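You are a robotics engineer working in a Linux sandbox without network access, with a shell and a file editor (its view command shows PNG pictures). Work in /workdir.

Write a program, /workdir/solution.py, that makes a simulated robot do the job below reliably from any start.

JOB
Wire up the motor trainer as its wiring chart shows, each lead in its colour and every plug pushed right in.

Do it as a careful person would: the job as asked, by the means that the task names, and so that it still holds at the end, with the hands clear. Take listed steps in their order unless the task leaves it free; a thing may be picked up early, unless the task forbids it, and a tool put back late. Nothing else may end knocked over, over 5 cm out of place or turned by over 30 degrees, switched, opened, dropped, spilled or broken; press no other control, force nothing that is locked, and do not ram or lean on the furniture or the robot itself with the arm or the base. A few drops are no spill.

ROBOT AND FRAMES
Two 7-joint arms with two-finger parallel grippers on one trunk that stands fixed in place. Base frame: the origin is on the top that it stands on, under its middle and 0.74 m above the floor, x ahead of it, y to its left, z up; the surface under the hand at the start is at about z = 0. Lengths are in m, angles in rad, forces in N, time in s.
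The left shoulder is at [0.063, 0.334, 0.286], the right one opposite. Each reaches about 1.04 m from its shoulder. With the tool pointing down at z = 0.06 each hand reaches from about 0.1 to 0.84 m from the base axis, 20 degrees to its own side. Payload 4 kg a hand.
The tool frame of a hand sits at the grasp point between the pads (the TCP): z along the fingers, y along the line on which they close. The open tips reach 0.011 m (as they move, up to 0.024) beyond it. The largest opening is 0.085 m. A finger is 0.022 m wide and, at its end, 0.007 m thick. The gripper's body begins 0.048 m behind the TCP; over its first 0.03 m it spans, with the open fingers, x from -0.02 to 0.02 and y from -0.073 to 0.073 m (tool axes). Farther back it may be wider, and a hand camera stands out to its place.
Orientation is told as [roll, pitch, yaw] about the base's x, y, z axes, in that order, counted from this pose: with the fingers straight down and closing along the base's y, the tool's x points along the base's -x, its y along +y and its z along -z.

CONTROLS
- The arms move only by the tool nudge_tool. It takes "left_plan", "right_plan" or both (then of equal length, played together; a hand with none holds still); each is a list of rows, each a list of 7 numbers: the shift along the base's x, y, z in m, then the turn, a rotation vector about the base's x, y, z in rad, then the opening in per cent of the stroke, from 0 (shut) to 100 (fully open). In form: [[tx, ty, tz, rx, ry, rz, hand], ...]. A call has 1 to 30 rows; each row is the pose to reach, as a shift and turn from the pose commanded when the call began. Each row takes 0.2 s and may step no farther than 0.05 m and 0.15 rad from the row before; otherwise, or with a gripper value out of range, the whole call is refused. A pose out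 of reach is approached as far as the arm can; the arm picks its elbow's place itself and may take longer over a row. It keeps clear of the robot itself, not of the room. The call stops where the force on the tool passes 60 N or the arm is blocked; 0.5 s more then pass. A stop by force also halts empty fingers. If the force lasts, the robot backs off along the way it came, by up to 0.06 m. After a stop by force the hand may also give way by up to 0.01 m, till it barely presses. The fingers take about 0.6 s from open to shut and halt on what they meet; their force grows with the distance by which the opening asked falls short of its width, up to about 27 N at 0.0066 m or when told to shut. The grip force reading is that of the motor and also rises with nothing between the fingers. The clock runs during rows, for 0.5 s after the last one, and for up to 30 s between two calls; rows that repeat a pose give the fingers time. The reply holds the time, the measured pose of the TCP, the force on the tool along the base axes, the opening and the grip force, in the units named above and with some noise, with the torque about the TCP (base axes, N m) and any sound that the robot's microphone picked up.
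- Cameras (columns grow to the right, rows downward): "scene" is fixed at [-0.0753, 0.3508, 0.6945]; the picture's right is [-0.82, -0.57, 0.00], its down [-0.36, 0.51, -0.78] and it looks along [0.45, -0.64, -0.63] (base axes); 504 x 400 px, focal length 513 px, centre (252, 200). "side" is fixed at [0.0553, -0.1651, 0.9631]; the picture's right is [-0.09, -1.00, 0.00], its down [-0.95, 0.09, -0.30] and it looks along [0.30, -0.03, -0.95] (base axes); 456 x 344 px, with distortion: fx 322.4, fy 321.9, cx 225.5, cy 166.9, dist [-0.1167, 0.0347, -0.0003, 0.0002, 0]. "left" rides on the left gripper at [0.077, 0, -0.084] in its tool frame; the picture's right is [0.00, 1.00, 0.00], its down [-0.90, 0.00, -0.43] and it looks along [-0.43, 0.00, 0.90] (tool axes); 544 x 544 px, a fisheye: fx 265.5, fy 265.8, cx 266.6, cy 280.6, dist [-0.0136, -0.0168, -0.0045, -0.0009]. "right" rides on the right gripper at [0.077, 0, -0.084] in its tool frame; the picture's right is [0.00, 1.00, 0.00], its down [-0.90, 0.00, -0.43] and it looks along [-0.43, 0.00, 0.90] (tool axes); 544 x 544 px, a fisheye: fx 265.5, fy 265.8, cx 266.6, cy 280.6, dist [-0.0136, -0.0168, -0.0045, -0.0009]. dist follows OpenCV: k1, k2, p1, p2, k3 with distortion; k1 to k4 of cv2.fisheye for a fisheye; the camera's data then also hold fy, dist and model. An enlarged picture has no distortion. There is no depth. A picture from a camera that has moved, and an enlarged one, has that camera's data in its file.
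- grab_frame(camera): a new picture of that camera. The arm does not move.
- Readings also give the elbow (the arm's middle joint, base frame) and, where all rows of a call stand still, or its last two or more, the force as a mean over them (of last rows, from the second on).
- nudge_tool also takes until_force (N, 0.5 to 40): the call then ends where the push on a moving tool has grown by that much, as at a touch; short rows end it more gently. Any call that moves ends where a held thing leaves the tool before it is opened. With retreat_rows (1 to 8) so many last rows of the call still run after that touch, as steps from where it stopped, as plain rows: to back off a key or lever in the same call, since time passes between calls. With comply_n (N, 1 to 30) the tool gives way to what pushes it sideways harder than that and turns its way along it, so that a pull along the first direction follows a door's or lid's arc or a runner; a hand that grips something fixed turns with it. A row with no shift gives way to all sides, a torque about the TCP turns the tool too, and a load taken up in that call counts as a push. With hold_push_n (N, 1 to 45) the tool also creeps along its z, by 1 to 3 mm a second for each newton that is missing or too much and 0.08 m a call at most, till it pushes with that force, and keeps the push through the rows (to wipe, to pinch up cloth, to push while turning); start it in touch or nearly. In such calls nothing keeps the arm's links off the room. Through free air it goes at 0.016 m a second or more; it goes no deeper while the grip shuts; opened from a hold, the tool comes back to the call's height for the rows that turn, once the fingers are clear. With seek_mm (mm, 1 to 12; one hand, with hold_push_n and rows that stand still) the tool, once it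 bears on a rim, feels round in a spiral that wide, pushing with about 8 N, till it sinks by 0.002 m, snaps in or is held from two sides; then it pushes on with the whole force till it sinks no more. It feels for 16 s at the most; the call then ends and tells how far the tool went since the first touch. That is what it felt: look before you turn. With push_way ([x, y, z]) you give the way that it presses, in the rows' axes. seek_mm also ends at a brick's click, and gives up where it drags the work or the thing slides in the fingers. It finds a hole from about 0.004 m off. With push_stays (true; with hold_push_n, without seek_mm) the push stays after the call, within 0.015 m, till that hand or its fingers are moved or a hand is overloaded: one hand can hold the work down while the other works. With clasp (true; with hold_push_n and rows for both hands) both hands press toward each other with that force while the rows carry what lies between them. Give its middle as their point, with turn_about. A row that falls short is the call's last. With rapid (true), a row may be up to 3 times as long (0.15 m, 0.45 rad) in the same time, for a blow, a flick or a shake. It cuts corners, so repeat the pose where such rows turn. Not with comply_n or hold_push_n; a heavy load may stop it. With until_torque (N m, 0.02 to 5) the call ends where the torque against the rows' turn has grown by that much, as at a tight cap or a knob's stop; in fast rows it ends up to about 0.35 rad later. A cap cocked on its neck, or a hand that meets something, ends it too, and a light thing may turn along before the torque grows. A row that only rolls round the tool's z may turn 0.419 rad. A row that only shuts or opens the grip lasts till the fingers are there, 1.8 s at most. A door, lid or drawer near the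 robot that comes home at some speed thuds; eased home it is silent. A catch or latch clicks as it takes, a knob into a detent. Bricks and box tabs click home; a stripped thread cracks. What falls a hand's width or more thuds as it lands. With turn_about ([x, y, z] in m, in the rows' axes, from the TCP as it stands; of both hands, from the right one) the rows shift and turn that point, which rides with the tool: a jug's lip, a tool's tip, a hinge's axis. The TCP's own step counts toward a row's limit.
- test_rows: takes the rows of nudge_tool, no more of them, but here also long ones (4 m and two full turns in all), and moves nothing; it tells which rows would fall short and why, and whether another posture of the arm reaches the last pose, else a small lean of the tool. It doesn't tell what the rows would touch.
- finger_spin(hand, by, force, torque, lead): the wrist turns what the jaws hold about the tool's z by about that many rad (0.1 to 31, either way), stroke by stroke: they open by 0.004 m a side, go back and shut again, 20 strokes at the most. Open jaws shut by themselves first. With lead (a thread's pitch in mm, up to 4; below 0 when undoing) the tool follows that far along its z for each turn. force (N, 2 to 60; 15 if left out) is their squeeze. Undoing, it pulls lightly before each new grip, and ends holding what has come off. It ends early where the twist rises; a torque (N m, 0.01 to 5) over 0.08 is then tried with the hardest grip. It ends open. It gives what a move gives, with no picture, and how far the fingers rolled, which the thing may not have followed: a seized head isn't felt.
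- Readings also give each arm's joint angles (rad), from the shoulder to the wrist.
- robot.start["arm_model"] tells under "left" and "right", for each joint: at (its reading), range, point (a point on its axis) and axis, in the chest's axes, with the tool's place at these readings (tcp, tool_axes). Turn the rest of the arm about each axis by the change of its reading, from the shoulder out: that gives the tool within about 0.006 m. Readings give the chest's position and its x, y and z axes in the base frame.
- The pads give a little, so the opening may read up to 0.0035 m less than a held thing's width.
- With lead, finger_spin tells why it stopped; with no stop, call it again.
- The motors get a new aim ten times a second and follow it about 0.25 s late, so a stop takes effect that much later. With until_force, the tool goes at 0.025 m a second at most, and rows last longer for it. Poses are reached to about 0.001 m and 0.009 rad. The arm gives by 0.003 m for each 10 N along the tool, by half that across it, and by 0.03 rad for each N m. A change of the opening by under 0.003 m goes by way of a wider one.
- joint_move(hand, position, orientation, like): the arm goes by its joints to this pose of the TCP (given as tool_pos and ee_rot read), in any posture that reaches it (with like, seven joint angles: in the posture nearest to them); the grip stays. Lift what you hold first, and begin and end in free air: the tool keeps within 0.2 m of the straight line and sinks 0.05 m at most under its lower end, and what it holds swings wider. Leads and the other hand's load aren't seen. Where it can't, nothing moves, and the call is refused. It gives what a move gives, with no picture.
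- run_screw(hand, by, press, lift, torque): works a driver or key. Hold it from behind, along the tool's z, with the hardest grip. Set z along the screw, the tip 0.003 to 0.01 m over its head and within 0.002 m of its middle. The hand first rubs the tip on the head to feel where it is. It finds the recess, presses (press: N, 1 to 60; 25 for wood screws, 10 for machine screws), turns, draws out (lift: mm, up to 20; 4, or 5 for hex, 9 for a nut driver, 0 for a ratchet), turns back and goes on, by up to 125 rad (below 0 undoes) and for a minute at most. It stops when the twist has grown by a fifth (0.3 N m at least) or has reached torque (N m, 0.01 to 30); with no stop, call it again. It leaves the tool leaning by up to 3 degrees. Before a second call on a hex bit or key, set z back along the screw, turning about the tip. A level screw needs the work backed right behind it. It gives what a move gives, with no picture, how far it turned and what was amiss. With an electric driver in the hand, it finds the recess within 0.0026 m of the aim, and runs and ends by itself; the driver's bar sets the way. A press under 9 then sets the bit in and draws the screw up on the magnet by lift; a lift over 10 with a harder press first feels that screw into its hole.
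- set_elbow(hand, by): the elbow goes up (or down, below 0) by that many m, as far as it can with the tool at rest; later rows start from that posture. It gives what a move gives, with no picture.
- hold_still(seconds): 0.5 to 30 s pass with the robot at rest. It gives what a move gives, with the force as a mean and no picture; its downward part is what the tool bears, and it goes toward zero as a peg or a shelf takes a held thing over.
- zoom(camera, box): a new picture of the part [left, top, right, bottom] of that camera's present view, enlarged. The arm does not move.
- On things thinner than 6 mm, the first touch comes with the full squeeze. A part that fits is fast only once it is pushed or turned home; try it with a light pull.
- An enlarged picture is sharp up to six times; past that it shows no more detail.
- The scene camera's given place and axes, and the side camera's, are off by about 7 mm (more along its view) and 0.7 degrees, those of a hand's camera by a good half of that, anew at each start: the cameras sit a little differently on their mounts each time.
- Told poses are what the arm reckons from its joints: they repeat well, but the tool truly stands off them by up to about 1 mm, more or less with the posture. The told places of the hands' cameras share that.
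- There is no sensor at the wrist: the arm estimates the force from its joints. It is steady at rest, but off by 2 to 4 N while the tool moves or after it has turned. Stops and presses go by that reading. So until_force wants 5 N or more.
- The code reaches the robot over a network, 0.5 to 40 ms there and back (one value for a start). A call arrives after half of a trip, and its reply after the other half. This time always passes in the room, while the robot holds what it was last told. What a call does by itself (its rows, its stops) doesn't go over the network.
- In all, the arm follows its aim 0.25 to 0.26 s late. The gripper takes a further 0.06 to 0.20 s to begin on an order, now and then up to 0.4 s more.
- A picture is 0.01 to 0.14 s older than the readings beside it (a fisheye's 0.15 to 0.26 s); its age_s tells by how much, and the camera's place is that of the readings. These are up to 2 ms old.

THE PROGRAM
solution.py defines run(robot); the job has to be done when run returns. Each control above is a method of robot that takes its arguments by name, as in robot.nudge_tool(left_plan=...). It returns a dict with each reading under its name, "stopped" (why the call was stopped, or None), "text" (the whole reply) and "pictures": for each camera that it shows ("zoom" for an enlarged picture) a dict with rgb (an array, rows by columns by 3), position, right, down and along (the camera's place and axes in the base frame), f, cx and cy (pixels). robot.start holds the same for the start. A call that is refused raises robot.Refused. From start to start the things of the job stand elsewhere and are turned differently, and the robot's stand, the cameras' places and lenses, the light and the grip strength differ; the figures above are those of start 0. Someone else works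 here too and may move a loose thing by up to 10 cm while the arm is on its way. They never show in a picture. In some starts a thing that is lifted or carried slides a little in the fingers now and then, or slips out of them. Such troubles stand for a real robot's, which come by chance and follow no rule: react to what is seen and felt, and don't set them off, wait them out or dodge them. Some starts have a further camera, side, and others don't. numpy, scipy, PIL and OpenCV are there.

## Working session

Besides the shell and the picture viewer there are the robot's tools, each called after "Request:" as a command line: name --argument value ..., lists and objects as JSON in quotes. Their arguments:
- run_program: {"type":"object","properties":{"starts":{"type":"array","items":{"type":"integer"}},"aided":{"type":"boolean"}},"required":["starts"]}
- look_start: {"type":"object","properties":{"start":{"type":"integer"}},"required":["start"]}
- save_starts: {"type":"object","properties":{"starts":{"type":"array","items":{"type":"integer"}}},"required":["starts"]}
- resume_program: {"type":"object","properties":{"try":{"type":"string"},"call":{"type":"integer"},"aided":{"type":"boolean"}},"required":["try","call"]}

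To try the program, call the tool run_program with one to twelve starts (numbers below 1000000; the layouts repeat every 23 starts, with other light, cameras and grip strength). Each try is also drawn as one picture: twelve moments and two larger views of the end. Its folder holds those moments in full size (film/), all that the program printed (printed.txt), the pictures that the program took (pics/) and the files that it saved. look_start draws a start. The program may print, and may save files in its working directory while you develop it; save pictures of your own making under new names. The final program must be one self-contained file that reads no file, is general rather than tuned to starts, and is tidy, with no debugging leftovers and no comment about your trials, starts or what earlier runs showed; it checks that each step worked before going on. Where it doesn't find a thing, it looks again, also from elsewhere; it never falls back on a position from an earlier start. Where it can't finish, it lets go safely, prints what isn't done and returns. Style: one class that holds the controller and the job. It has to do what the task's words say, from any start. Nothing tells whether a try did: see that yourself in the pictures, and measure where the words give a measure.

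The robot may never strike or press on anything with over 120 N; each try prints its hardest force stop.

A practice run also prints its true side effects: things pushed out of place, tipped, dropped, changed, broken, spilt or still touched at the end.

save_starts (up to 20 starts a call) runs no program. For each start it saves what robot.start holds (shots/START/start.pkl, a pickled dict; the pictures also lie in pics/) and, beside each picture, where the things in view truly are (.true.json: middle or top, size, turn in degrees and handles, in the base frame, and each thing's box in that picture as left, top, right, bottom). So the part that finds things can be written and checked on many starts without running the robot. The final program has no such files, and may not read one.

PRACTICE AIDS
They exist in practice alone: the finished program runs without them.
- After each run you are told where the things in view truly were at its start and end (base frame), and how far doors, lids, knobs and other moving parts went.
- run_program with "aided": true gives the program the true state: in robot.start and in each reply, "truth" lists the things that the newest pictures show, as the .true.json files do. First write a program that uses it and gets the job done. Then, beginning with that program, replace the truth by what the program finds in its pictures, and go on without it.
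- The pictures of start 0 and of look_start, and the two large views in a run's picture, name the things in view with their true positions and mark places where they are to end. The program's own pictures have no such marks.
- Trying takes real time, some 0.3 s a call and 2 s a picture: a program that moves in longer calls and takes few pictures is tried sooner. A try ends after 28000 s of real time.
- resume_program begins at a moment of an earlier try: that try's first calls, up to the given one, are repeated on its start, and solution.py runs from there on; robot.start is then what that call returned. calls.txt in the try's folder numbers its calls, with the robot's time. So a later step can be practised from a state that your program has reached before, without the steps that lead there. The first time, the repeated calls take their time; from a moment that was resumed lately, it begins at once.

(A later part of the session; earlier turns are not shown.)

View /workdir/v/a.png

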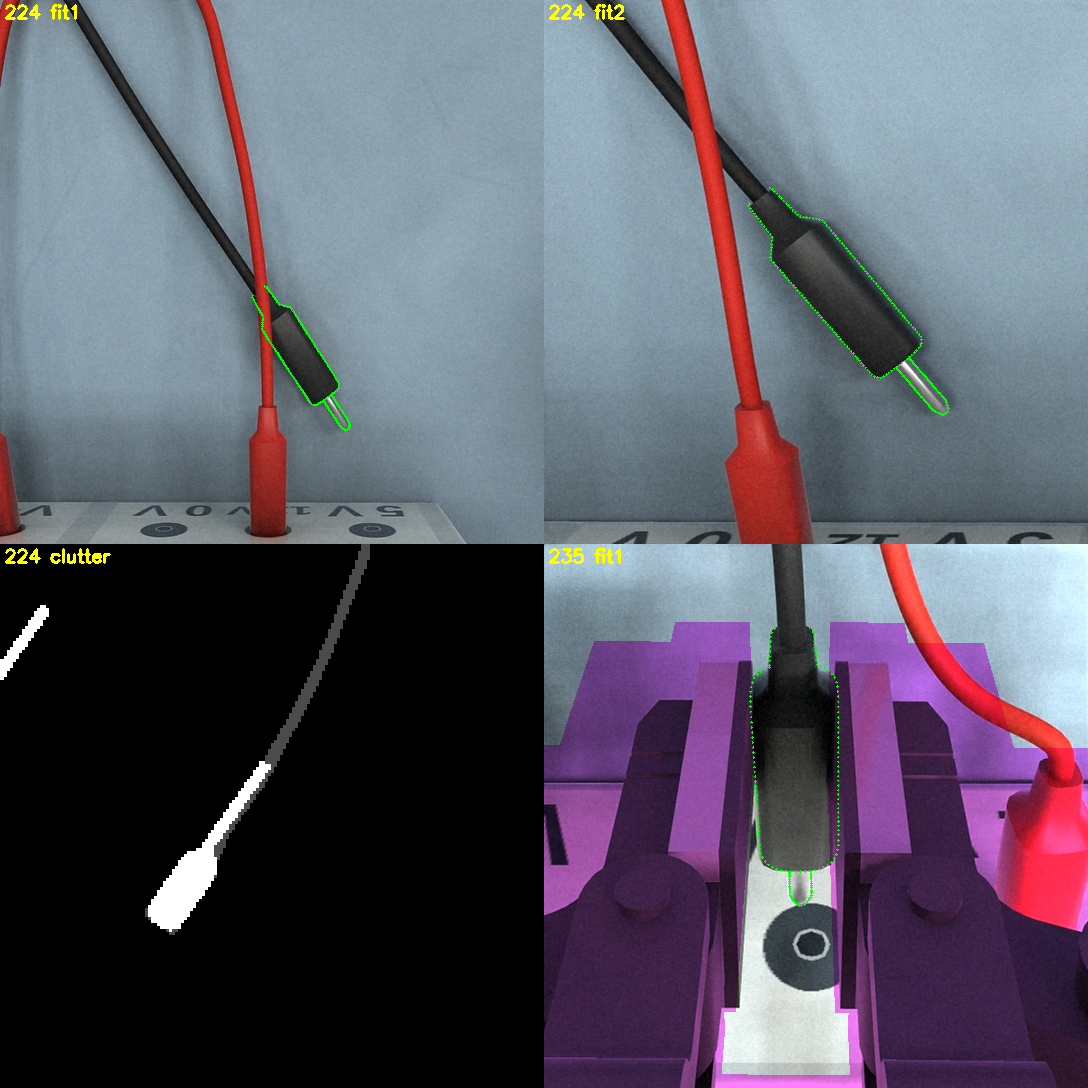

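```bash
cd /workdir && wc -l dev/main.py && sed -n 1,330p dev/main.py
```

```text
1347 dev/main.py
"""Wire up the motor trainer: four leads, eight banana plugs, one row of sockets.

The hand cameras find the trainer and read its chart, and the socket row calibrates
them.  Each plug is then found by its colour, picked from above, measured between
the fingers, lined up with its socket and pushed until it snaps home.
"""
from collections import namedtuple
from itertools import combinations

import cv2
import numpy as np
from scipy.ndimage import map_coordinates
from scipy.optimize import least_squares
from scipy.spatial.transform import Rotation

COLOURS = ("red", "black", "blue", "yellow")
# The red, green and blue light that each colour's ink swallows.
INKS = np.array([(0.2, 0.69, 0.69), (0.58, 0.58, 0.58), (0.83, 0.53, 0.15), (0.08, 0.25, 0.96)])

# The trainer's frame: origin on the bench under the middle of its front, x into it, y to its left.
SOCKETS = {"5V": 0.190, "12V": 0.155, "0V": 0.120, "V+": 0.065, "GND": 0.030,
           "A": -0.010, "B": -0.045, "M1": -0.100, "M2": -0.135, "T": -0.185}
SOCKET_HEIGHT = 0.036
SOCKET_RADIUS = 0.008
CHART_MIDDLE, CHART_LEAN = (0.2, 0.0, 0.133), 0.6
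KEEP_OUT = [((0.0, -0.22, 0.0), (0.10, 0.22, 0.06)),        # the trainer's case
            ((0.05, -0.20, 0.0), (0.10, 0.20, 0.105)),      # its motor and heat sink
            ((0.11, -0.40, 0.0), (0.40, 0.40, 0.10)),       # the chart that leans behind it
            ((0.15, -0.40, 0.0), (0.40, 0.40, 0.18)),
            ((0.19, -0.40, 0.0), (0.40, 0.40, 0.28)),
            ((-0.16, 0.29, 0.0), (0.02, 0.50, 0.06)),       # the training arm beside it
            ((-0.20, 0.33, 0.0), (-0.02, 0.50, 0.22))]
POST = [((-0.09, -0.055, 0.0), (0.09, 0.055, 0.12)), ((-0.03, -0.03, 0.0), (0.03, 0.03, 1.0))]   # base frame

# A plug's frame: origin in the middle of its body, x toward the pin, z up.
PLUG_TIP, PLUG_FRONT, PLUG_END, PLUG_HALF = 0.029, 0.015, -0.025, 0.006
PLUG_PARTS = {  # cross-sections: place along x, half width, exponent of the superellipse
    "body": [(0.0151, 0.0051, 2.9), (0.014, 0.0059, 2.9), (-0.0153, 0.0059, 2.9), (-0.0183, 0.0033, 2.0)],
    "tail": [(-0.0183, 0.0033, 2.0), (-0.0254, 0.0028, 2.0)],
    "pin": [(0.015, 0.00165, 2.0), (0.027, 0.0017, 2.0), (0.029, 0.0008, 2.0)],
    "cable": [(-0.025, 0.0021, 2.0), (-0.035, 0.0021, 2.0)]}

STROKE = 0.085
FINGER_REACH = 0.024      # how far nearly shut fingertips stand beyond the tool point
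FINGER_HALF_WIDTH = 0.011
DOWN = np.diag([-1.0, 1.0, -1.0])
UP = np.array([0.0, 0.0, 1.0])
HANDS = ("left", "right")
REST_JOINTS = (0.1, -0.2, 0.0, 1.15, 0.0, 1.1)

READY_OPENING = 0.020
HOLD_WIDTHS = (0.0105, 0.0138)     # the opening reads between these when the fingers hold a plug's body alone
SAFE_HEIGHT = 0.14        # of the tool point, above all leads
CARRY_HEIGHT = 0.058      # of a held plug
STAND_OFF = 0.012         # of its pin from the socket, while both are measured
HOME_PUSH = 0.012         # how far the arm aims beyond a plug's seat: it gives like a spring, here with about 19 N
FIRM_PLACES = (-0.004, -0.001, -0.007, -0.010, -0.013)       # where along a plug the fingers hold it to push it in
END_PLACES = (0.005, 0.01, -0.016, -0.019, -0.031, -0.039)   # where they may hold it only to draw it aside
MOST_STEPS = 40
MAP_REACH = 90            # a clutter map has 1 mm cells, so many of them to each side of the plug

Plug = namedtuple("Plug", "colour centre frame score")
Way = namedtuple("Way", "cost hand place lean flipped aside path")


def turn(vector):
    return cv2.Rodrigues(np.asarray(vector, float))[0]


def turn_between(start, end):
    return Rotation.from_matrix(end @ start.T).as_rotvec()


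def heading_frame(yaw, pitch=0.0):
    """Axes with x along a heading; a positive pitch dips x."""
    return turn([0, 0, yaw]) @ turn([0, pitch, 0])


def yaw_of(frame):
    return np.arctan2(frame[1, 0], frame[0, 0])


def wrap(angle):
    return (angle + np.pi) % (2 * np.pi) - np.pi


def box_corners(low, high):
    return np.array([[x, y, z] for x in (low[0], high[0]) for y in (low[1], high[1]) for z in (low[2], high[2])])


def project(view, points):
    """Pixels of points in the base frame."""
    x, y, z = np.moveaxis((np.asarray(points) - view["position"]) @ view["axes"], -1, 0)
    if view["dist"] is None:
        scale = 1 / np.maximum(z, 1e-6)
    else:
        radius = np.maximum(np.hypot(x, y), 1e-9)
        angle = np.minimum(np.arctan2(radius, z), 1.4)
        scale = angle * np.polyval([*view["dist"][::-1], 1], angle ** 2) / radius
    return np.stack([view["cx"] + view["f"] * scale * x, view["cy"] + view["fy"] * scale * y], -1)


def sample(image, pixels):
    """An image's values at a two-dimensional array of pixels."""
    pixels = pixels.astype(np.float32)
    return cv2.remap(image, pixels[..., 0], pixels[..., 1], cv2.INTER_LINEAR)


def plane_grid(origin, row_axis, column_axis, rows, columns):
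    return origin + rows[:, None, None] * row_axis + columns[None, :, None] * column_axis


def hull_mask(shape, pixels):
    mask = np.zeros(shape[:2], np.uint8)
    cv2.fillConvexPoly(mask, cv2.convexHull(np.round(np.clip(pixels, -9999, 9999)).astype(np.int32)), 1)
    return mask


def disc(size):
    return cv2.getStructuringElement(cv2.MORPH_ELLIPSE, (size, size))


def colour_map(tone, colour):
    """How much each pixel looks like a lead of that colour: about 0 on the bench, about 1 on the lead.

    tone: the logarithm of a picture's colours over the bench's colour.
    """
    red, green, blue = np.moveaxis(tone, -1, 0)
    if colour == "red":
        value = (red - green - 0.1) / 0.8
    elif colour == "yellow":
        value = (green - blue - 0.1 - 1.5 * np.maximum(red - green - 0.45, 0)) / 0.8
    elif colour == "blue":
        value = (blue - red - 0.1) / 0.5
    else:
        warmth = cv2.GaussianBlur(red - blue, (0, 0), 1.2)   # shadows keep the bench's blue, black doesn't
        value = (np.clip((-tone.mean(-1) - 0.2) / 0.6, 0, 1.2)
                 * np.clip(warmth / 0.1, 0, 1) * np.clip((0.65 - warmth) / 0.2, 0, 1))
    return np.clip(value, 0, 1.2).astype(np.float32)


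def area_round(cells, first, last, half_width):
    """For each cell, the sum over a box that spans rows first to last and so many columns to each side."""
    reach = max(-first, last)
    box = np.zeros((2 * reach + 1, 2 * half_width + 1), np.float32)
    box[reach + first:reach + last + 1] = 1
    return cv2.filter2D(cells, -1, box, borderType=cv2.BORDER_CONSTANT)


def plug_template(yaw, cell):
    """Weights that respond to a plug lying at that yaw in a map whose rows run along x."""
    reach = int(0.036 / cell)
    x, y = np.mgrid[-reach:reach + 1, -reach:reach + 1] * cell * 1000
    along, across = x * np.cos(yaw) + y * np.sin(yaw), np.abs(y * np.cos(yaw) - x * np.sin(yaw))
    weights = np.zeros(x.shape, np.float32)
    for first, last, inner, outer, weight in ((-14, 14, 0, 4.5, 1.0), (-30, -16, 0, 2, 0.3), (-14, 14, 9, 12, -0.5),
                                              (18, 32, 0, 6, -0.4), (-28, -20, 6, 9, -0.2)):
        zone = (along >= first) & (along <= last) & (across >= inner) & (across <= outer)
        weights += zone * (weight / zone.sum())
    return weights


def plug_vertices(part):
    angle = np.arange(24) * np.pi / 12
    rings = []
    for place, half, power in PLUG_PARTS[part]:
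        radius = half / (np.abs(np.cos(angle)) ** power + np.abs(np.sin(angle)) ** power) ** (1 / power)
        rings.append(np.c_[np.full(24, place), radius * np.cos(angle), radius * np.sin(angle)])
    return np.vstack(rings)


def plug_outline(view, centre, frame):
    """Points on a plug's silhouette (in its own frame), their outward normals in the picture, and which are metal."""
    vertices = {part: plug_vertices(part) for part in PLUG_PARTS}
    pixels = {part: project(view, centre + v @ frame.T).astype(np.float32) for part, v in vertices.items()}
    order = {part: cv2.convexHull(p, returnPoints=False).ravel() for part, p in pixels.items()}
    step = 0.0007 * view["f"] / np.linalg.norm(centre - view["position"])
    points, normals, metal = [], [], []
    for part, covers in (("body", ("tail",)), ("tail", ("body", "cable")), ("pin", ("body",))):
        ring = np.r_[order[part], order[part][0]]
        polygon, solid = pixels[part][ring], vertices[part][ring]
        edges = np.diff(polygon, axis=0)
        lengths = np.maximum(np.linalg.norm(edges, axis=1), 1e-6)
        ends = np.cumsum(lengths)
        for distance in np.arange(step / 2, ends[-1], step / 2 if part == "pin" else step):
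            k = np.searchsorted(ends, distance)
            share = 1 - (ends[k] - distance) / lengths[k]
            pixel = polygon[k] + share * edges[k]
            normal = np.array([edges[k, 1], -edges[k, 0]]) / lengths[k]
            normal *= np.sign(normal @ (pixel - polygon.mean(0)))
            outside = tuple(map(float, pixel + 0.4 * step * normal))
            if all(cv2.pointPolygonTest(pixels[c][order[c]], outside, False) < 0 for c in covers):
                points.append(solid[k] + share * (solid[k + 1] - solid[k]))
                normals.append(normal)
                metal.append(part == "pin")
    return np.array(points), np.array(normals), np.array(metal)


class Setback(Exception):
    """A step didn't work; the job looks again and goes on."""


class TrainerWiring:
    def __init__(self, robot):
        self.robot = robot
        self.reading = start = robot.start
        self.aim = {hand: self.pose(hand) for hand in HANDS}
        self.opening = dict.fromkeys(HANDS, STROKE)
        self.heard = ""
        chest, chest_axes = np.array(start["chest position"]), np.array(start["chest axes"])
        self.arm, self.lens, self.mount = {}, {}, {}
        for hand in HANDS:
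            model, picture = start["arm_model"][hand], start["pictures"][hand]
            self.arm[hand] = {
                "at": np.array(model["at"]), "range": np.array(model["range"]),
                "points": chest + np.array(model["point"]) @ chest_axes, "axes": np.array(model["axis"]) @ chest_axes,
                "tcp": chest + np.array(model["tcp"]) @ chest_axes,
                "tool": (np.array(model["tool_axes"]) @ chest_axes).T}
            position, tool = self.pose(hand)
            self.lens[hand] = picture
            self.mount[hand] = (tool.T @ (picture["position"] - position),
                                tool.T @ np.array([picture[k] for k in ("right", "down", "along")]).T)
        self.mount_error = {hand: np.zeros(6) for hand in HANDS}
        self.bench = {}              # the bench's colour in each camera
        self.trainer = {}            # the trainer's origin and axes as each arm measures them
        self.parked = {hand: self.skeleton(hand, np.r_[REST_JOINTS, 0]) for hand in HANDS}
        self.wall = self.parked["right"][:, 1].min() - 0.11      # until it is seen, it is taken to be close by
        self.wiring = {}             # the colour that the chart gives each socket
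        self.hand = "right"          # the arm at work; the other one is parked
        self.ready = []              # the hands that are calibrated
        self.seated = set()
        self.in_doubt = False        # whether a plug may have left its socket
        self.loose = []              # the plugs last seen lying
        self.slipped = set()         # the sockets whose plugs left the fingers while they were pushed in
        self.standing_out = {}       # by socket, how far the plugs stand out that were last seen not right in
        self.presses = []            # the sockets whose plugs were pressed once more
        self.failures = []           # where a plug was sought, and the hand and the place along it that were tried

    # ------------------------------------------------------------------ motion

    def pose(self, hand):
        tool = Rotation.from_euler("xyz", self.reading[hand + "_ee_rot"]).as_matrix() @ DOWN
        return np.array(self.reading[hand + "_tool_pos"]), tool

    def joints(self, hand):
        return np.array(self.reading[hand + "_joint angles"])

    def take(self, reply):
        self.reading = reply
        sounds = " ".join(line for line in reply["text"].splitlines() if line.startswith("heard"))
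        self.heard += sounds
        self.in_doubt |= "pop" in sounds

    @staticmethod
    def in_steps(pose, goals, length, angle):
        poses = []
        for position, tool in goals:
            shift, spin = position - pose[0], turn_between(pose[1], tool)
            count = int(np.ceil(max(np.linalg.norm(shift) / length, np.linalg.norm(spin) / angle, 1)))
            poses += [(pose[0] + shift * k / count, turn(spin * k / count) @ pose[1]) for k in range(1, count + 1)]
            pose = (position, tool)
        return poses

    def move(self, *goals, speed=0.15, opening=None, settle=0, **options):
        """Take the working hand through some poses; tell whether it got to the last one."""
        hand = self.hand
        if opening is not None:
            self.opening[hand] = opening
        poses = self.in_steps(self.aim[hand], goals or [self.aim[hand]], 0.2 * speed, 0.12)
        poses += poses[-1:] * settle
        for first in range(0, len(poses), 24):
            origin, tool = self.aim[hand]
            part = poses[first:first + 24]
            rows = [[*map(float, p - origin), *map(float, turn_between(tool, t)), 100 * self.opening[hand] / STROKE]
                    for p, t in part]
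            self.take(self.robot.nudge_tool(**{hand + "_plan": rows}, **options))
            if self.reading["stopped"] or "out of reach" in self.reading["text"]:
                self.aim[hand] = self.pose(hand)
                return False
            self.aim[hand] = part[-1]
        return True

    def must_move(self, *goals, **options):
        if not self.move(*goals, **options):
            raise Setback("the hand didn't get where it was sent")

    def shifted(self, shift):
        position, tool = self.aim[self.hand]
        return position + shift, tool

    def travel(self, pose, joints):
        """Go through free air to a pose, in a chosen posture."""
        hand = self.hand
        angles = Rotation.from_matrix(pose[1] @ DOWN).as_euler("xyz")
        try:
            self.take(self.robot.joint_move(hand=hand, position=pose[0].tolist(), orientation=angles.tolist(),
                                            like=joints.tolist()))
        except self.robot.Refused as refusal:
            raise Setback(f"no way for the {hand} arm: {refusal}")
        if self.reading["stopped"] or np.linalg.norm(self.pose(hand)[0] - pose[0]) > 0.005:
            self.aim[hand] = self.pose(hand)
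            raise Setback("the arm didn't get where it was sent")
        self.aim[hand] = pose

    def go_to(self, *poses):
        """Travel to the first pose in a posture from which the others can be reached as well."""
        joints = self.best_posture(self.hand, poses)[1]
        if joints is None:
            raise Setback("a pose is out of reach")
        self.travel(poses[0], joints)

    def go_to_view(self, eye):
        """Bring the hand's camera to a place above the bench; tell whether it could."""
        best = (np.inf, None, None)
        for extra, yaw, pitch in ((0.0, 0.0, 0.0), (0.15, 0.6, 0.0), (0.15, -0.6, 0.0),
                                  (0.3, 0.0, -0.25), (0.4, 1.2, 0.0)):
            tool = self.facing(yaw, pitch) @ DOWN
            pose = eye - tool @ self.mount[self.hand][0], tool
            if extra < best[0] and self.gap(pose, self.opening[self.hand]) > 0.01:
                cost, joints = self.best_posture(self.hand, [pose])
                if cost + extra < best[0]:
                    best = cost + extra, pose, joints
        if best[1] is not None:
            self.travel(*best[1:])
            self.move(settle=1)
        return best[1] is not None

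    def park(self):
        """Fold the working arm up above its shoulder, by way of a place that is high and off the wall."""
        hand, now = self.hand, self.joints(self.hand)
```

```bash
cd /workdir && sed -n 330,800p dev/main.py
```

```text
        hand, now = self.hand, self.joints(self.hand)
        position, tool = self.aim[hand]
        halfway = self.postures(hand, (np.maximum(position, (-np.inf, self.wall + 0.17, 0.3)), tool))
        roll = np.clip(now[6], -2.7, 2.7)
        rest = np.r_[REST_JOINTS, np.copysign(2.7, roll)]

        def drawback(joints):
            room = min(self.least_room(hand, now, joints), self.least_room(hand, joints, rest), 0.03)
            return min(self.posture_cost(hand, joints), 20) + 0.3 * np.linalg.norm(joints - now) - 300 * room

        for joints in sorted((np.r_[joints[:6], roll] for joints in halfway), key=drawback)[:3]:
            try:
                for posture in (joints, rest):
                    self.travel(self.forward(hand, posture)[:2], posture)
                return
            except Setback as setback:
                print(f"setback: {setback}")
        raise Setback(f"the {hand} arm can't be parked")

    def use(self, hand):
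        """Make this the working hand."""
        if hand != self.hand:
            self.park()
            self.hand = hand

    # -------------------------------------------------------------- kinematics

    def forward(self, hand, joints):
        """The tool's pose, and a point on each joint's axis with that axis."""
        arm = self.arm[hand]
        spin, shift, points, axes = np.eye(3), np.zeros(3), [], []
        for point, axis, angle in zip(arm["points"], arm["axes"], joints - arm["at"]):
            points.append(spin @ point + shift)
            axes.append(spin @ axis)
            spin = spin @ turn(axis * angle)
            shift = points[-1] - spin @ point
        return spin @ arm["tcp"] + shift, spin @ arm["tool"], np.array(points), np.array(axes)

    def follow(self, hand, joints, pose, rounds=2):
        """Reach a nearby pose with the least joint motion, as the arm itself does."""
        for _ in range(rounds):
            position, tool, points, axes = self.forward(hand, joints)
            error = np.r_[pose[0] - position, cv2.Rodrigues(pose[1] @ tool.T)[0].ravel()]
            jacobian = np.r_[np.cross(axes, position - points).T, axes.T]
            joints = joints + jacobian.T @ np.linalg.solve(jacobian @ jacobian.T + 1e-4 * np.eye(6), error)
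        return joints, jacobian, np.linalg.norm(error[:3])

    def postures(self, hand, pose):
        """Joint angles for a pose, with the elbow swung to various places."""
        joints = self.joints(hand)
        for step in self.in_steps(self.forward(hand, joints)[:2], [pose], 0.03, 0.2):
            joints = self.follow(hand, joints, step)[0]
        joints, jacobian, miss = self.follow(hand, joints, pose, 5)
        if miss > 0.002:
            return []
        found, first_way = [joints], np.linalg.svd(jacobian)[2][-1]
        for way in (first_way, -first_way):
            swung = joints
            for _ in range(9):
                swung, jacobian, _ = self.follow(hand, swung + 0.3 * way, pose, 3)
                idle = np.linalg.svd(jacobian)[2][-1]
                way = idle * np.sign(idle @ way)
                found.append(swung)
        return [wrap(joints) for joints in found]

    def skeleton(self, hand, joints):
        position, _, points, _ = self.forward(hand, joints)
        corners = [points[1], points[3], points[5], position]
        return np.vstack([np.linspace(a, b, 6) for a, b in zip(corners, corners[1:])])

    def posture_cost(self, hand, joints):
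        """Zero for an easy posture, more near joint limits, singularities and obstacles; infinite if barred."""
        limits = self.arm[hand]["range"]
        margins = np.minimum(joints - limits[:, 0], limits[:, 1] - joints)
        body = self.skeleton(hand, joints)
        elbow, links = body[5], body[3:13]
        rooms = [(margins.min(), 0.04, 0.3), (joints[3], 0.3, 0.8), (abs(joints[5]), 0.1, 0.4),
                 (abs(joints[1]), -0.3, 0.3), (elbow[2], 0.42, 0.6),
                 (np.hypot(links[:, 0], links[:, 1]).min(), 0.11, 0.16),
                 (elbow[1] - self.wall, 0.095, 0.16),
                 (np.linalg.norm(body[:, None] - self.parked[HANDS[hand == "left"]], axis=2).min(), 0.13, 0.2)]
        if any(room <= least for room, least, _ in rooms):
            return np.inf
        return sum(max((easy - room) / (easy - least), 0) ** 2 for room, least, easy in rooms)

    def path_cost(self, hand, joints, poses, limit=np.inf):
        """The worst posture met while the tool goes through these poses."""
        worst = self.posture_cost(hand, joints)
        for step in self.in_steps(poses[0], poses[1:], 0.05, 0.3):
            if worst >= limit:
                return np.inf
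            joints, _, miss = self.follow(hand, joints, step)
            worst = max(worst, self.posture_cost(hand, joints) if miss < 0.02 else np.inf)
        return worst

    def best_posture(self, hand, poses):
        """The cost and the joint angles of the best posture in which to begin a path."""
        now, best = self.joints(hand), (np.inf, None)
        for joints in self.postures(hand, poses[0]):
            swing = 0.08 * np.linalg.norm(joints - now)
            cost = swing + self.path_cost(hand, joints, poses, best[0] - swing)
            if cost < best[0] and self.least_room(hand, now, joints) > 0:
                best = cost, joints
        return best

    def least_room(self, hand, start, end):
        """The room to spare, from the bench and from all that is fixed, on the way from one posture to another."""
        steps = [self.forward(hand, joints) for joints in np.linspace(start, end, 16)[1:-1]]
        return min(min(position[2] - 0.09, points[3, 1] - self.wall - 0.09,
                       self.gap((position, tool), self.opening[hand]) - 0.005)
                   for position, tool, points, _ in steps)

    def is_clear(self, poses, opening):
        """Whether the hand stays off all that is fixed on its way through these poses."""
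        return all(self.gap(pose, opening) > 0.0015 for pose in self.in_steps(poses[0], poses, 0.008, 0.2))

    def gap(self, pose, opening):
        """The hand's least distance to what is fixed: the trainer, its seated plugs, its neighbours and the wall."""
        half = opening / 2
        balls = [(0, 0, -0.09, 0.042), (0, 0, -0.15, 0.048), (0, 0, -0.22, 0.055), (0, 0, -0.31, 0.086),
                 (0.085, 0, -0.095, 0.028), (0.04, 0, -0.18, 0.045)]
        for side in (-1, 1):
            balls.append((0, side * (0.044 + 0.2 * half), -0.06, 0.022))
            for x in (-1, 1):
                balls += [(x * 0.007, side * (half + 0.004), 0.018, 0.004),
                          (x * 0.005, side * (half + 0.008), 0.002, 0.007),
                          (x * 0.005, side * (half + 0.009), -0.012, 0.008),
                          (x * 0.005, side * (half + 0.016), -0.034, 0.015)]
        balls = np.array(balls)
        centres, radii = pose[0] + balls[:, :3] @ pose[1].T, balls[:, 3]
        boxes = [(centres, box) for box in POST]
        if self.trainer:
            local = self.in_trainer(centres)
            boxes += [(local, box) for box in KEEP_OUT + [self.seated_box(name) for name in self.seated]]
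        gaps = [np.linalg.norm(points - np.clip(points, *box), axis=1) for points, box in boxes]
        return (np.min(gaps + [centres[:, 1] - self.wall], axis=0) - radii).min()

    # ------------------------------------------------------------- the trainer

    def at(self, x, y, z):
        """A point of the trainer's frame in the base frame."""
        origin, axes = self.trainer[self.hand]
        return origin + axes @ (x, y, z)

    def in_trainer(self, points):
        origin, axes = self.trainer[self.hand]
        return (points - origin) @ axes

    def facing(self, yaw=0.0, pitch=0.0):
        return self.trainer[self.hand][1] @ heading_frame(yaw, pitch)

    def socket(self, name):
        return self.at(0, SOCKETS[name], SOCKET_HEIGHT)

    def plug_in(self, name, out=0.0):
        """A socket's plug as it sits when it stands out by so much."""
        square = self.facing()
        return Plug(self.wiring[name], self.socket(name) - square[:, 0] * (PLUG_FRONT + out), square, 0)

    @staticmethod
    def seated_box(name):
        return ((PLUG_END - PLUG_FRONT, SOCKETS[name] - PLUG_HALF, SOCKET_HEIGHT - PLUG_HALF),
                (0.0, SOCKETS[name] + PLUG_HALF, SOCKET_HEIGHT + PLUG_HALF))

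    # ---------------------------------------------------------------- pictures

    @staticmethod
    def corrected(view, error):
        return {**view, "position": view["position"] + view["axes"] @ error[:3], "axes": view["axes"] @ turn(error[3:])}

    def as_view(self, picture):
        hand = self.hand
        view = {"rgb": picture["rgb"].astype(np.float32), "position": np.array(picture["position"]),
                "axes": np.array([picture[k] for k in ("right", "down", "along")]).T,
                "f": picture["f"], "fy": picture.get("fy", picture["f"]), "cx": picture["cx"], "cy": picture["cy"],
                "dist": picture.get("dist")}
        view = self.corrected(view, self.mount_error[hand])
        view["hidden"] = self.fingers_in(view)
        return view

    def fingers_in(self, view):
        """A mask of the pixels that the gripper covers, or that lie outside the lens's circle."""
        position, tool = self.pose(self.hand)
        half = self.reading[self.hand + "_grip_width"] / 2
        reach = FINGER_REACH + 0.001 - 0.013 * (2 * half / STROKE) ** 2
        shape = view["rgb"].shape
        mask = cv2.dilate(cv2.morphologyEx((view["rgb"].max(2) < 6).astype(np.uint8), cv2.MORPH_OPEN, np.ones((9, 9))),
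                          np.ones((9, 9))) * (view["dist"] is not None)
        boxes = [((-0.03, -0.08, -0.07), (0.02, 0.08, -0.046))]
        for side in (-1, 1):
            boxes += [((-0.012, side * (half - 0.0007), reach - 0.04), (0.012, side * (half + 0.009), reach)),
                      ((-0.014, side * (half + 0.004), reach - 0.04), (0.014, side * (half + 0.018), reach - 0.008)),
                      ((-0.02, side * (half + 0.001), -0.06), (0.02, side * 0.08, reach - 0.036))]
        for low, high in boxes:
            mask |= hull_mask(shape, project(view, position + box_corners(low, high) @ tool.T))
        return mask

    def look(self):
        return self.as_view(self.robot.grab_frame(camera=self.hand)["pictures"][self.hand])

    def look_closely(self, points):
        """An enlarged picture that holds these points."""
        hand, lens = self.hand, self.lens[self.hand]
        position, tool = self.pose(hand)
        wide = {**lens, "position": position + tool @ self.mount[hand][0], "axes": tool @ self.mount[hand][1]}
        pixels = project(self.corrected(wide, self.mount_error[hand]), points)
        middle, half = (pixels.min(0) + pixels.max(0)) / 2, max(np.ptp(pixels, axis=0).max() / 2 + 4, 30)
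        size = np.array(lens["rgb"].shape[1::-1])
        middle = np.clip(middle, half, size - half)
        box = [int(v) for v in (*np.maximum(middle - half, 0), *np.minimum(middle + half, size))]
        view = self.as_view(self.robot.zoom(camera=hand, box=box)["pictures"]["zoom"])
        tone = np.log(view["rgb"] + 6) - np.log(self.bench[hand] + 6)
        on_bench = (np.ptp(cv2.blur(tone, (5, 5)), axis=2) < 0.09) & (view["hidden"] == 0)
        if on_bench.mean() > 0.03:                           # each picture has its own exposure
            tone -= np.median(tone[on_bench], axis=0)
        view["tone"] = tone
        return view

    def seated_in(self, view):
        """A mask of the pixels that the seated plugs cover."""
        mask = np.zeros_like(view["hidden"])
        for name in self.seated:
            mask |= self.plug_mask(view, self.plug_in(name).centre, self.facing(), 0.001)
        return mask

    @staticmethod
    def plug_mask(view, centre, frame, margin, parts=PLUG_PARTS):
        mask = np.zeros_like(view["hidden"])
        for part in parts:
            mask |= hull_mask(mask.shape, project(view, centre + plug_vertices(part) @ frame.T))
        return cv2.dilate(mask, disc(1 + 2 * round(margin * view["f"] / np.linalg.norm(centre - view["position"]))))

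    def note_bench(self, view):
        """Take the bench's colour from the part of it under the camera."""
        spread = np.linspace(-0.09, 0.09, 40)
        pixels = project(view, plane_grid(view["position"] * (1, 1, 0), *np.eye(3)[:2], spread, spread))
        self.bench[self.hand] = np.median(sample(view["rgb"], pixels).reshape(-1, 3), axis=0)

    def find_wall(self):
        """The wall beside the right arm stands where the bench's blue ends."""
        view = self.look()
        x, y = view["position"][0], self.arm["right"]["points"][1, 1]
        offsets = -np.arange(0.04, 0.4, 0.002)
        pixels = project(view, plane_grid(np.array([x, y, 0]), *np.eye(3)[:2], np.linspace(-0.08, 0.12, 60), offsets))
        strip = np.log(sample(view["rgb"], pixels) + 6)
        blueness = np.median(strip[..., 2] - strip[..., 0], axis=0)
        drop = np.convolve(blueness, np.r_[-np.ones(10), np.ones(10)] / 10, "valid")
        if drop.max() > 0.06:
            self.wall = y + offsets[drop.argmax() + 10]

    @staticmethod
    def find_row(view):
        """The trainer's origin and axes, roughly, from its row of ten dark discs; None if they aren't seen."""
        cell = 0.002
        grid = plane_grid(SOCKET_HEIGHT * UP, *np.eye(3)[:2], np.arange(0.2, 0.66, cell), np.arange(-0.6, 0.4, cell))
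        ring = [np.array([0, np.cos(a), np.sin(a)]) for a in np.arange(8) * np.pi / 4]
        grey = np.log(view["rgb"].mean(2) + 6)
        around = np.min([sample(grey, project(view, grid + 0.0125 * way)) for way in ring], axis=0)
        within = np.max([sample(grey, project(view, grid + 0.004 * way)) for way in ring], axis=0)
        discs = cv2.dilate(np.clip(around - within, 0, 0.4), np.ones((2, 3)))
        best, row = 0.15, None
        for yaw in np.arange(-0.3, 0.301, 0.01):
            score = np.mean([np.roll(discs, (round(s * np.sin(yaw) / cell), -round(s * np.cos(yaw) / cell)), (0, 1))
                             for s in SOCKETS.values()], axis=0)
            if score.max() > best:
                best, row = score.max(), (grid.reshape(-1, 3)[score.argmax()] * (1, 1, 0), heading_frame(yaw))
        return row

    def find_trainer(self, shift):
        """Look for the sockets from one place after another."""
        self.use("left")
        for x, y in ((0.30, -0.04), (0.36, -0.12), (0.26, 0.04), (0.42, -0.04)):
            self.go_to((np.array([x, y + shift, 0.26]), heading_frame(0, -0.35) @ DOWN))
            self.move(opening=STROKE, settle=1)
            row = self.find_row(self.look())
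            if row:
                self.trainer = dict.fromkeys(HANDS, row)
                return
        raise Setback("the trainer's sockets weren't seen")

    def find_dots(self, view):
        """The places, as leftward and upward lengths on the sheet, and the colours of the chart's filled terminals."""
        cell, (_, side, up) = 0.001, self.facing(0, CHART_LEAN).T
        rows, columns = np.arange(-0.07, 0.13, cell), np.arange(-0.42, 0.42, cell)
        pixels = project(view, plane_grid(self.at(*CHART_MIDDLE), up, side, rows, columns))
        level = cv2.GaussianBlur(np.log(sample(view["rgb"], pixels) + 6), (0, 0), 1)
        ink = cv2.morphologyEx(level, cv2.MORPH_BLACKHAT, np.ones((31, 31)))
        solid = cv2.GaussianBlur(cv2.erode(ink.max(2) * sample(1 - view["hidden"], pixels), disc(9)), (0, 0), 1)
        peaks = np.argwhere((solid > 0.6) & (solid == cv2.dilate(solid, disc(21))))
        return [(np.array([columns[column], rows[row]]), COLOURS[(INKS @ ink[row, column]).argmax()])
                for row, column in peaks[:80]]

    @staticmethod
    def match_terminals(dots):
        """Colours by socket for the most dots that stand in a row and are spaced like the sockets."""
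        places, offsets, best = np.array([place for place, _ in dots]), np.array(list(SOCKETS.values())), {}
        for first, last in combinations(sorted(places, key=lambda place: -place[0]), 2):
            for a, b in combinations(offsets, 2):
                step = (first - last) / (a - b)
                if a - b > 0.2 and 0.7 < step[0] < 1.3 and abs(step[1]) < 0.2:
                    misses = np.linalg.norm(last + (offsets[:, None, None] - b) * step - places, axis=2)
                    match = {name: dots[miss.argmin()][1] for name, miss in zip(SOCKETS, misses) if miss.min() < 0.006}
                    best = max(best, match, key=len)
        return best

    def read_chart(self, shift):
        """Read which colour goes to which socket; two views have to agree."""
        readings = []
        for x, y in ((0.06, 0.03), (0.04, -0.03), (0.02, 0.12), (0.02, -0.1), (-0.04, 0.0)):
            pose = self.at(x, y + shift, 0.31), self.facing(0, -0.7) @ DOWN
            joints = self.best_posture(self.hand, [pose])[1]
            if joints is None:
                continue
            self.travel(pose, joints)
            self.move(opening=STROKE, settle=1)
            wiring = self.match_terminals(self.find_dots(self.look()))
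            if sorted(wiring.values()) == sorted(2 * COLOURS):
                if wiring in readings:
                    self.wiring = wiring
                    print("the chart shows: " + ", ".join(f"{colour} in {name}" for name, colour in wiring.items()))
                    return
                readings.append(wiring)
        raise Setback("the chart couldn't be read")

    def find_disc(self, view, guess, search):
        """The middle of a socket's disc in the trainer's front, and the share of its rim that is seen."""
        cell, (_, side, up) = 0.0002, self.facing().T
        reach, radius = int((SOCKET_RADIUS + search + 0.003) / cell), SOCKET_RADIUS / cell
        spread = np.arange(-reach, reach + 1) * cell
        pixels = project(view, plane_grid(guess, up, side, spread, spread))
        grey = cv2.GaussianBlur(sample(view["rgb"].mean(2), pixels), (0, 0), 1.5)
        hidden = 1 - sample(1 - view["hidden"], pixels)
        angle = np.arange(48) * np.pi / 24
        ways = np.c_[np.sin(angle), np.cos(angle)]
        level, free = np.log(grey + 6), int(search / cell)

        def window(offset):
            row, column = np.round(reach - free + offset).astype(int)
            return level[row:row + 2 * free + 1, column:column + 2 * free + 1]

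        score = sum(np.clip(window(way * (radius + 7)) - window(way * (radius - 7)), 0, 0.4) for way in ways)
        middle = np.array(np.unravel_index(cv2.GaussianBlur(score, (0, 0), 3).argmax(), score.shape)) + reach - free
        radii = radius + np.arange(-9, 9.1, 0.25)
        spokes = np.moveaxis(middle + ways[:, None] * radii[:, None], -1, 0)
        profile = map_coordinates(grey, spokes, order=1)
        dark, light = profile[:, :4].mean(1), profile[:, -4:].mean(1)
        rim = radii[0] + 0.25 * np.clip((light[:, None] - profile) / np.maximum(light - dark, 1)[:, None], 0, 1).sum(1)
        good = (light > 1.4 * dark + 2) & ~map_coordinates(hidden, spokes, order=0).any(1)
        design, fit = np.c_[ways, np.ones(48)], np.zeros(3)
        for tolerance in (6, 3, 2):
            used = good & (np.abs(rim - radius - design @ fit) < tolerance)
            fit = np.linalg.solve(design[used].T @ design[used] + np.diag([0.01, 0.01, 2]),
                                  design[used].T @ (rim[used] - radius))
        rise, across = (middle + fit[:2] - reach) * cell
        return guess + rise * up + across * side, used.mean()

    def calibrate(self, hand, shift):
        """Fit the trainer's place and the camera's seat on the hand to views of the sockets."""
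        self.use(hand)
        middle = (0.06 if hand == "left" else -0.08) + shift
        views = []
        for x, y, z, yaw, pitch in ((-0.08, 0.0, 0.22, 0.0, 0.0), (-0.06, 0.04, 0.135, 0.0, -0.35),
                                    (-0.05, -0.04, 0.135, 0.7, -0.15), (-0.045, 0.0, 0.135, -0.35, -0.1)):
            pose = self.at(x, middle + y, z), self.facing(yaw, pitch) @ DOWN
            joints = self.best_posture(hand, [pose])[1]
            if joints is not None:
                self.travel(pose, joints)
                self.move(opening=STROKE, settle=1)
                views.append(self.look())
        if len(views) < 3:
            raise Setback(f"the {hand} hand can't look at the sockets from enough sides")
        self.move(opening=READY_OPENING, settle=1)
        self.note_bench(views[0])
        self.mount_error[hand] = self.fit_mount(views)
        self.ready.append(hand)

    def fit_mount(self, views):
        """The error of the camera's given pose with which all views agree on the sockets.

        The unknowns: that error, the trainer's origin and yaw, and the arm's own small error at each view.
        """
        origin, axes = self.find_row(views[0]) or self.trainer[self.hand]
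        yaw, doubt = (yaw_of(self.trainer[self.ready[0]][1]), 0.002) if self.ready else (yaw_of(axes), 0.1)
        values = np.r_[np.zeros(6), origin, yaw, np.zeros(3 * len(views))]

        def socket_at(v, k, offset):
            return v[6:9] + heading_frame(v[9]) @ (0, offset, SOCKET_HEIGHT) + v[10 + 3 * k:13 + 3 * k]

        def misfit(v, sights):
            seen_as = [self.corrected(view, v[:6]) for view in views]
            errors = [project(seen_as[k], socket_at(v, k, offset)) - pixel for k, offset, pixel in sights]
            return np.r_[np.ravel(errors) / 0.4, v[:3] / 0.004, v[3:6] / 0.007,
                         v[8] / 0.0004, (v[9] - yaw) / doubt, v[10:] / 0.0004]

        for count, search in ((2, 0.015), (4, 0.012), (4, 0.004)):
            sights = []
            for k, view in enumerate(views[:count]):
                seen_as = self.corrected(view, values[:6])
                for offset in SOCKETS.values():
                    point, share = self.find_disc(seen_as, socket_at(values, k, offset), search)
                    if share > 0.75:
                        sights.append((k, offset, project(seen_as, point)))
            fit = least_squares(misfit, values, loss="soft_l1", f_scale=2, x_scale=0.01, args=(sights,))
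            values = fit.x
        if len(sights) < 12 or len({offset for _, offset, _ in sights}) < 7 or np.median(np.abs(fit.fun)) > 2:
            raise Setback(f"the {self.hand} camera's views of the sockets don't agree")
        self.trainer[self.hand] = values[6:9], heading_frame(values[9])
        return values[:6]

    # ------------------------------------------------------------ seeing plugs

    def find_plugs(self, views, xs, ys, wanted, doubts=()):
        """The best matches for lying plugs in a part of the bench (trainer's frame), so many of each colour.

        doubts: places where a match has come to nothing before, and so counts for less.
        """
        forward, side, _ = self.facing().T
        grid = plane_grid(self.at(0, 0, PLUG_HALF), forward, side, xs, ys)
        cell, spots = xs[1] - xs[0], self.in_trainer(grid)
        free = (spots[..., 0] < 0) & np.all([((spots < low) | (spots > high)).any(2) for low, high in KEEP_OUT], axis=0)
        tone = np.zeros(grid.shape, np.float32)
        for view in views:
            pixels = project(view, grid)
            seen = free & (sample(1 - (view["hidden"] | self.seated_in(view)), pixels) > 0)
            tone[seen] = sample(cv2.blur(view["tone"], (3, 3)), pixels)[seen]
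        not_bench = (np.ptp(cv2.blur(tone, (3, 3)), axis=2) > 0.08).astype(np.uint8)
        bulky = cv2.dilate(cv2.morphologyEx(not_bench, cv2.MORPH_OPEN, disc(int(0.032 / cell))),
                           disc(int(0.012 / cell)))
        doubt = sum(0.15 * (np.linalg.norm((grid - place)[..., :2], axis=2) < 0.02) for place in doubts)
        yaws = np.arange(-24, 24) * np.pi / 24
        templates = [plug_template(yaw, cell) for yaw in yaws]
        plugs = []
        for colour, count in wanted.items():
            like = np.minimum(colour_map(tone, colour), 1) * (1 - bulky)
            scores = np.array([cv2.filter2D(like, -1, t, borderType=cv2.BORDER_CONSTANT) for t in templates])
            best = np.where(scores.max(0) > 0.55, scores.max(0) - doubt, -np.inf)
            for _ in range(count):
                k = np.unravel_index(best.argmax(), best.shape)
                if best[k] == -np.inf:
                    break
                plugs.append(Plug(colour, grid[k], self.facing(yaws[scores[:, k[0], k[1]].argmax()]), float(best[k])))
                local = (grid - grid[k]) @ plugs[-1].frame
                best[(np.abs(local[..., 0]) < 0.036) & (np.abs(local[..., 1]) < 0.009)] = -np.inf
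        return plugs

    def fit_plug(self, views, plug, spread, shift=0.0):
        """Fit a plug's silhouette to pictures; the score is the share of its outline that fits.

        spread: how well the given pose is known, along its x, y and z and in pitch and yaw.
        """
        colour, centre, frame, _ = plug
        maps = [(cv2.GaussianBlur(colour_map(view["tone"], colour), (0, 0), 1.2),
                 cv2.GaussianBlur(view["tone"], (0, 0), 1.2),
                 1 - (view["hidden"] | self.seated_in(view))) for view in views]

        def placed(v):
            return centre + frame @ v[:3], frame @ heading_frame(v[4], v[3])

        values = np.array([shift, 0, 0, 0, 0])
        for search in (0.003, 0.002, 0.0012, 0.0007, 0.0005):
            slopes, errors, total = [], [], 0
            middle, axes = placed(values)
            for view, (like, level, visible) in zip(views, maps):
                scale = view["f"] / ((middle - view["position"]) @ view["axes"][:, 2])
                points, normals, metal = plug_outline(view, middle, axes)
                pixels = project(view, middle + points @ axes.T)
                offsets = np.linspace(-search, search, 41)
                lines = pixels[:, None] + normals[:, None] * offsets[:, None] * scale
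                half_step = normals[:, None] * max(0.00022 * scale, 1.5)
                step = sample(like, lines - half_step) - sample(like, lines + half_step)
                change = sample(level, lines + half_step) - sample(level, lines - half_step)
```

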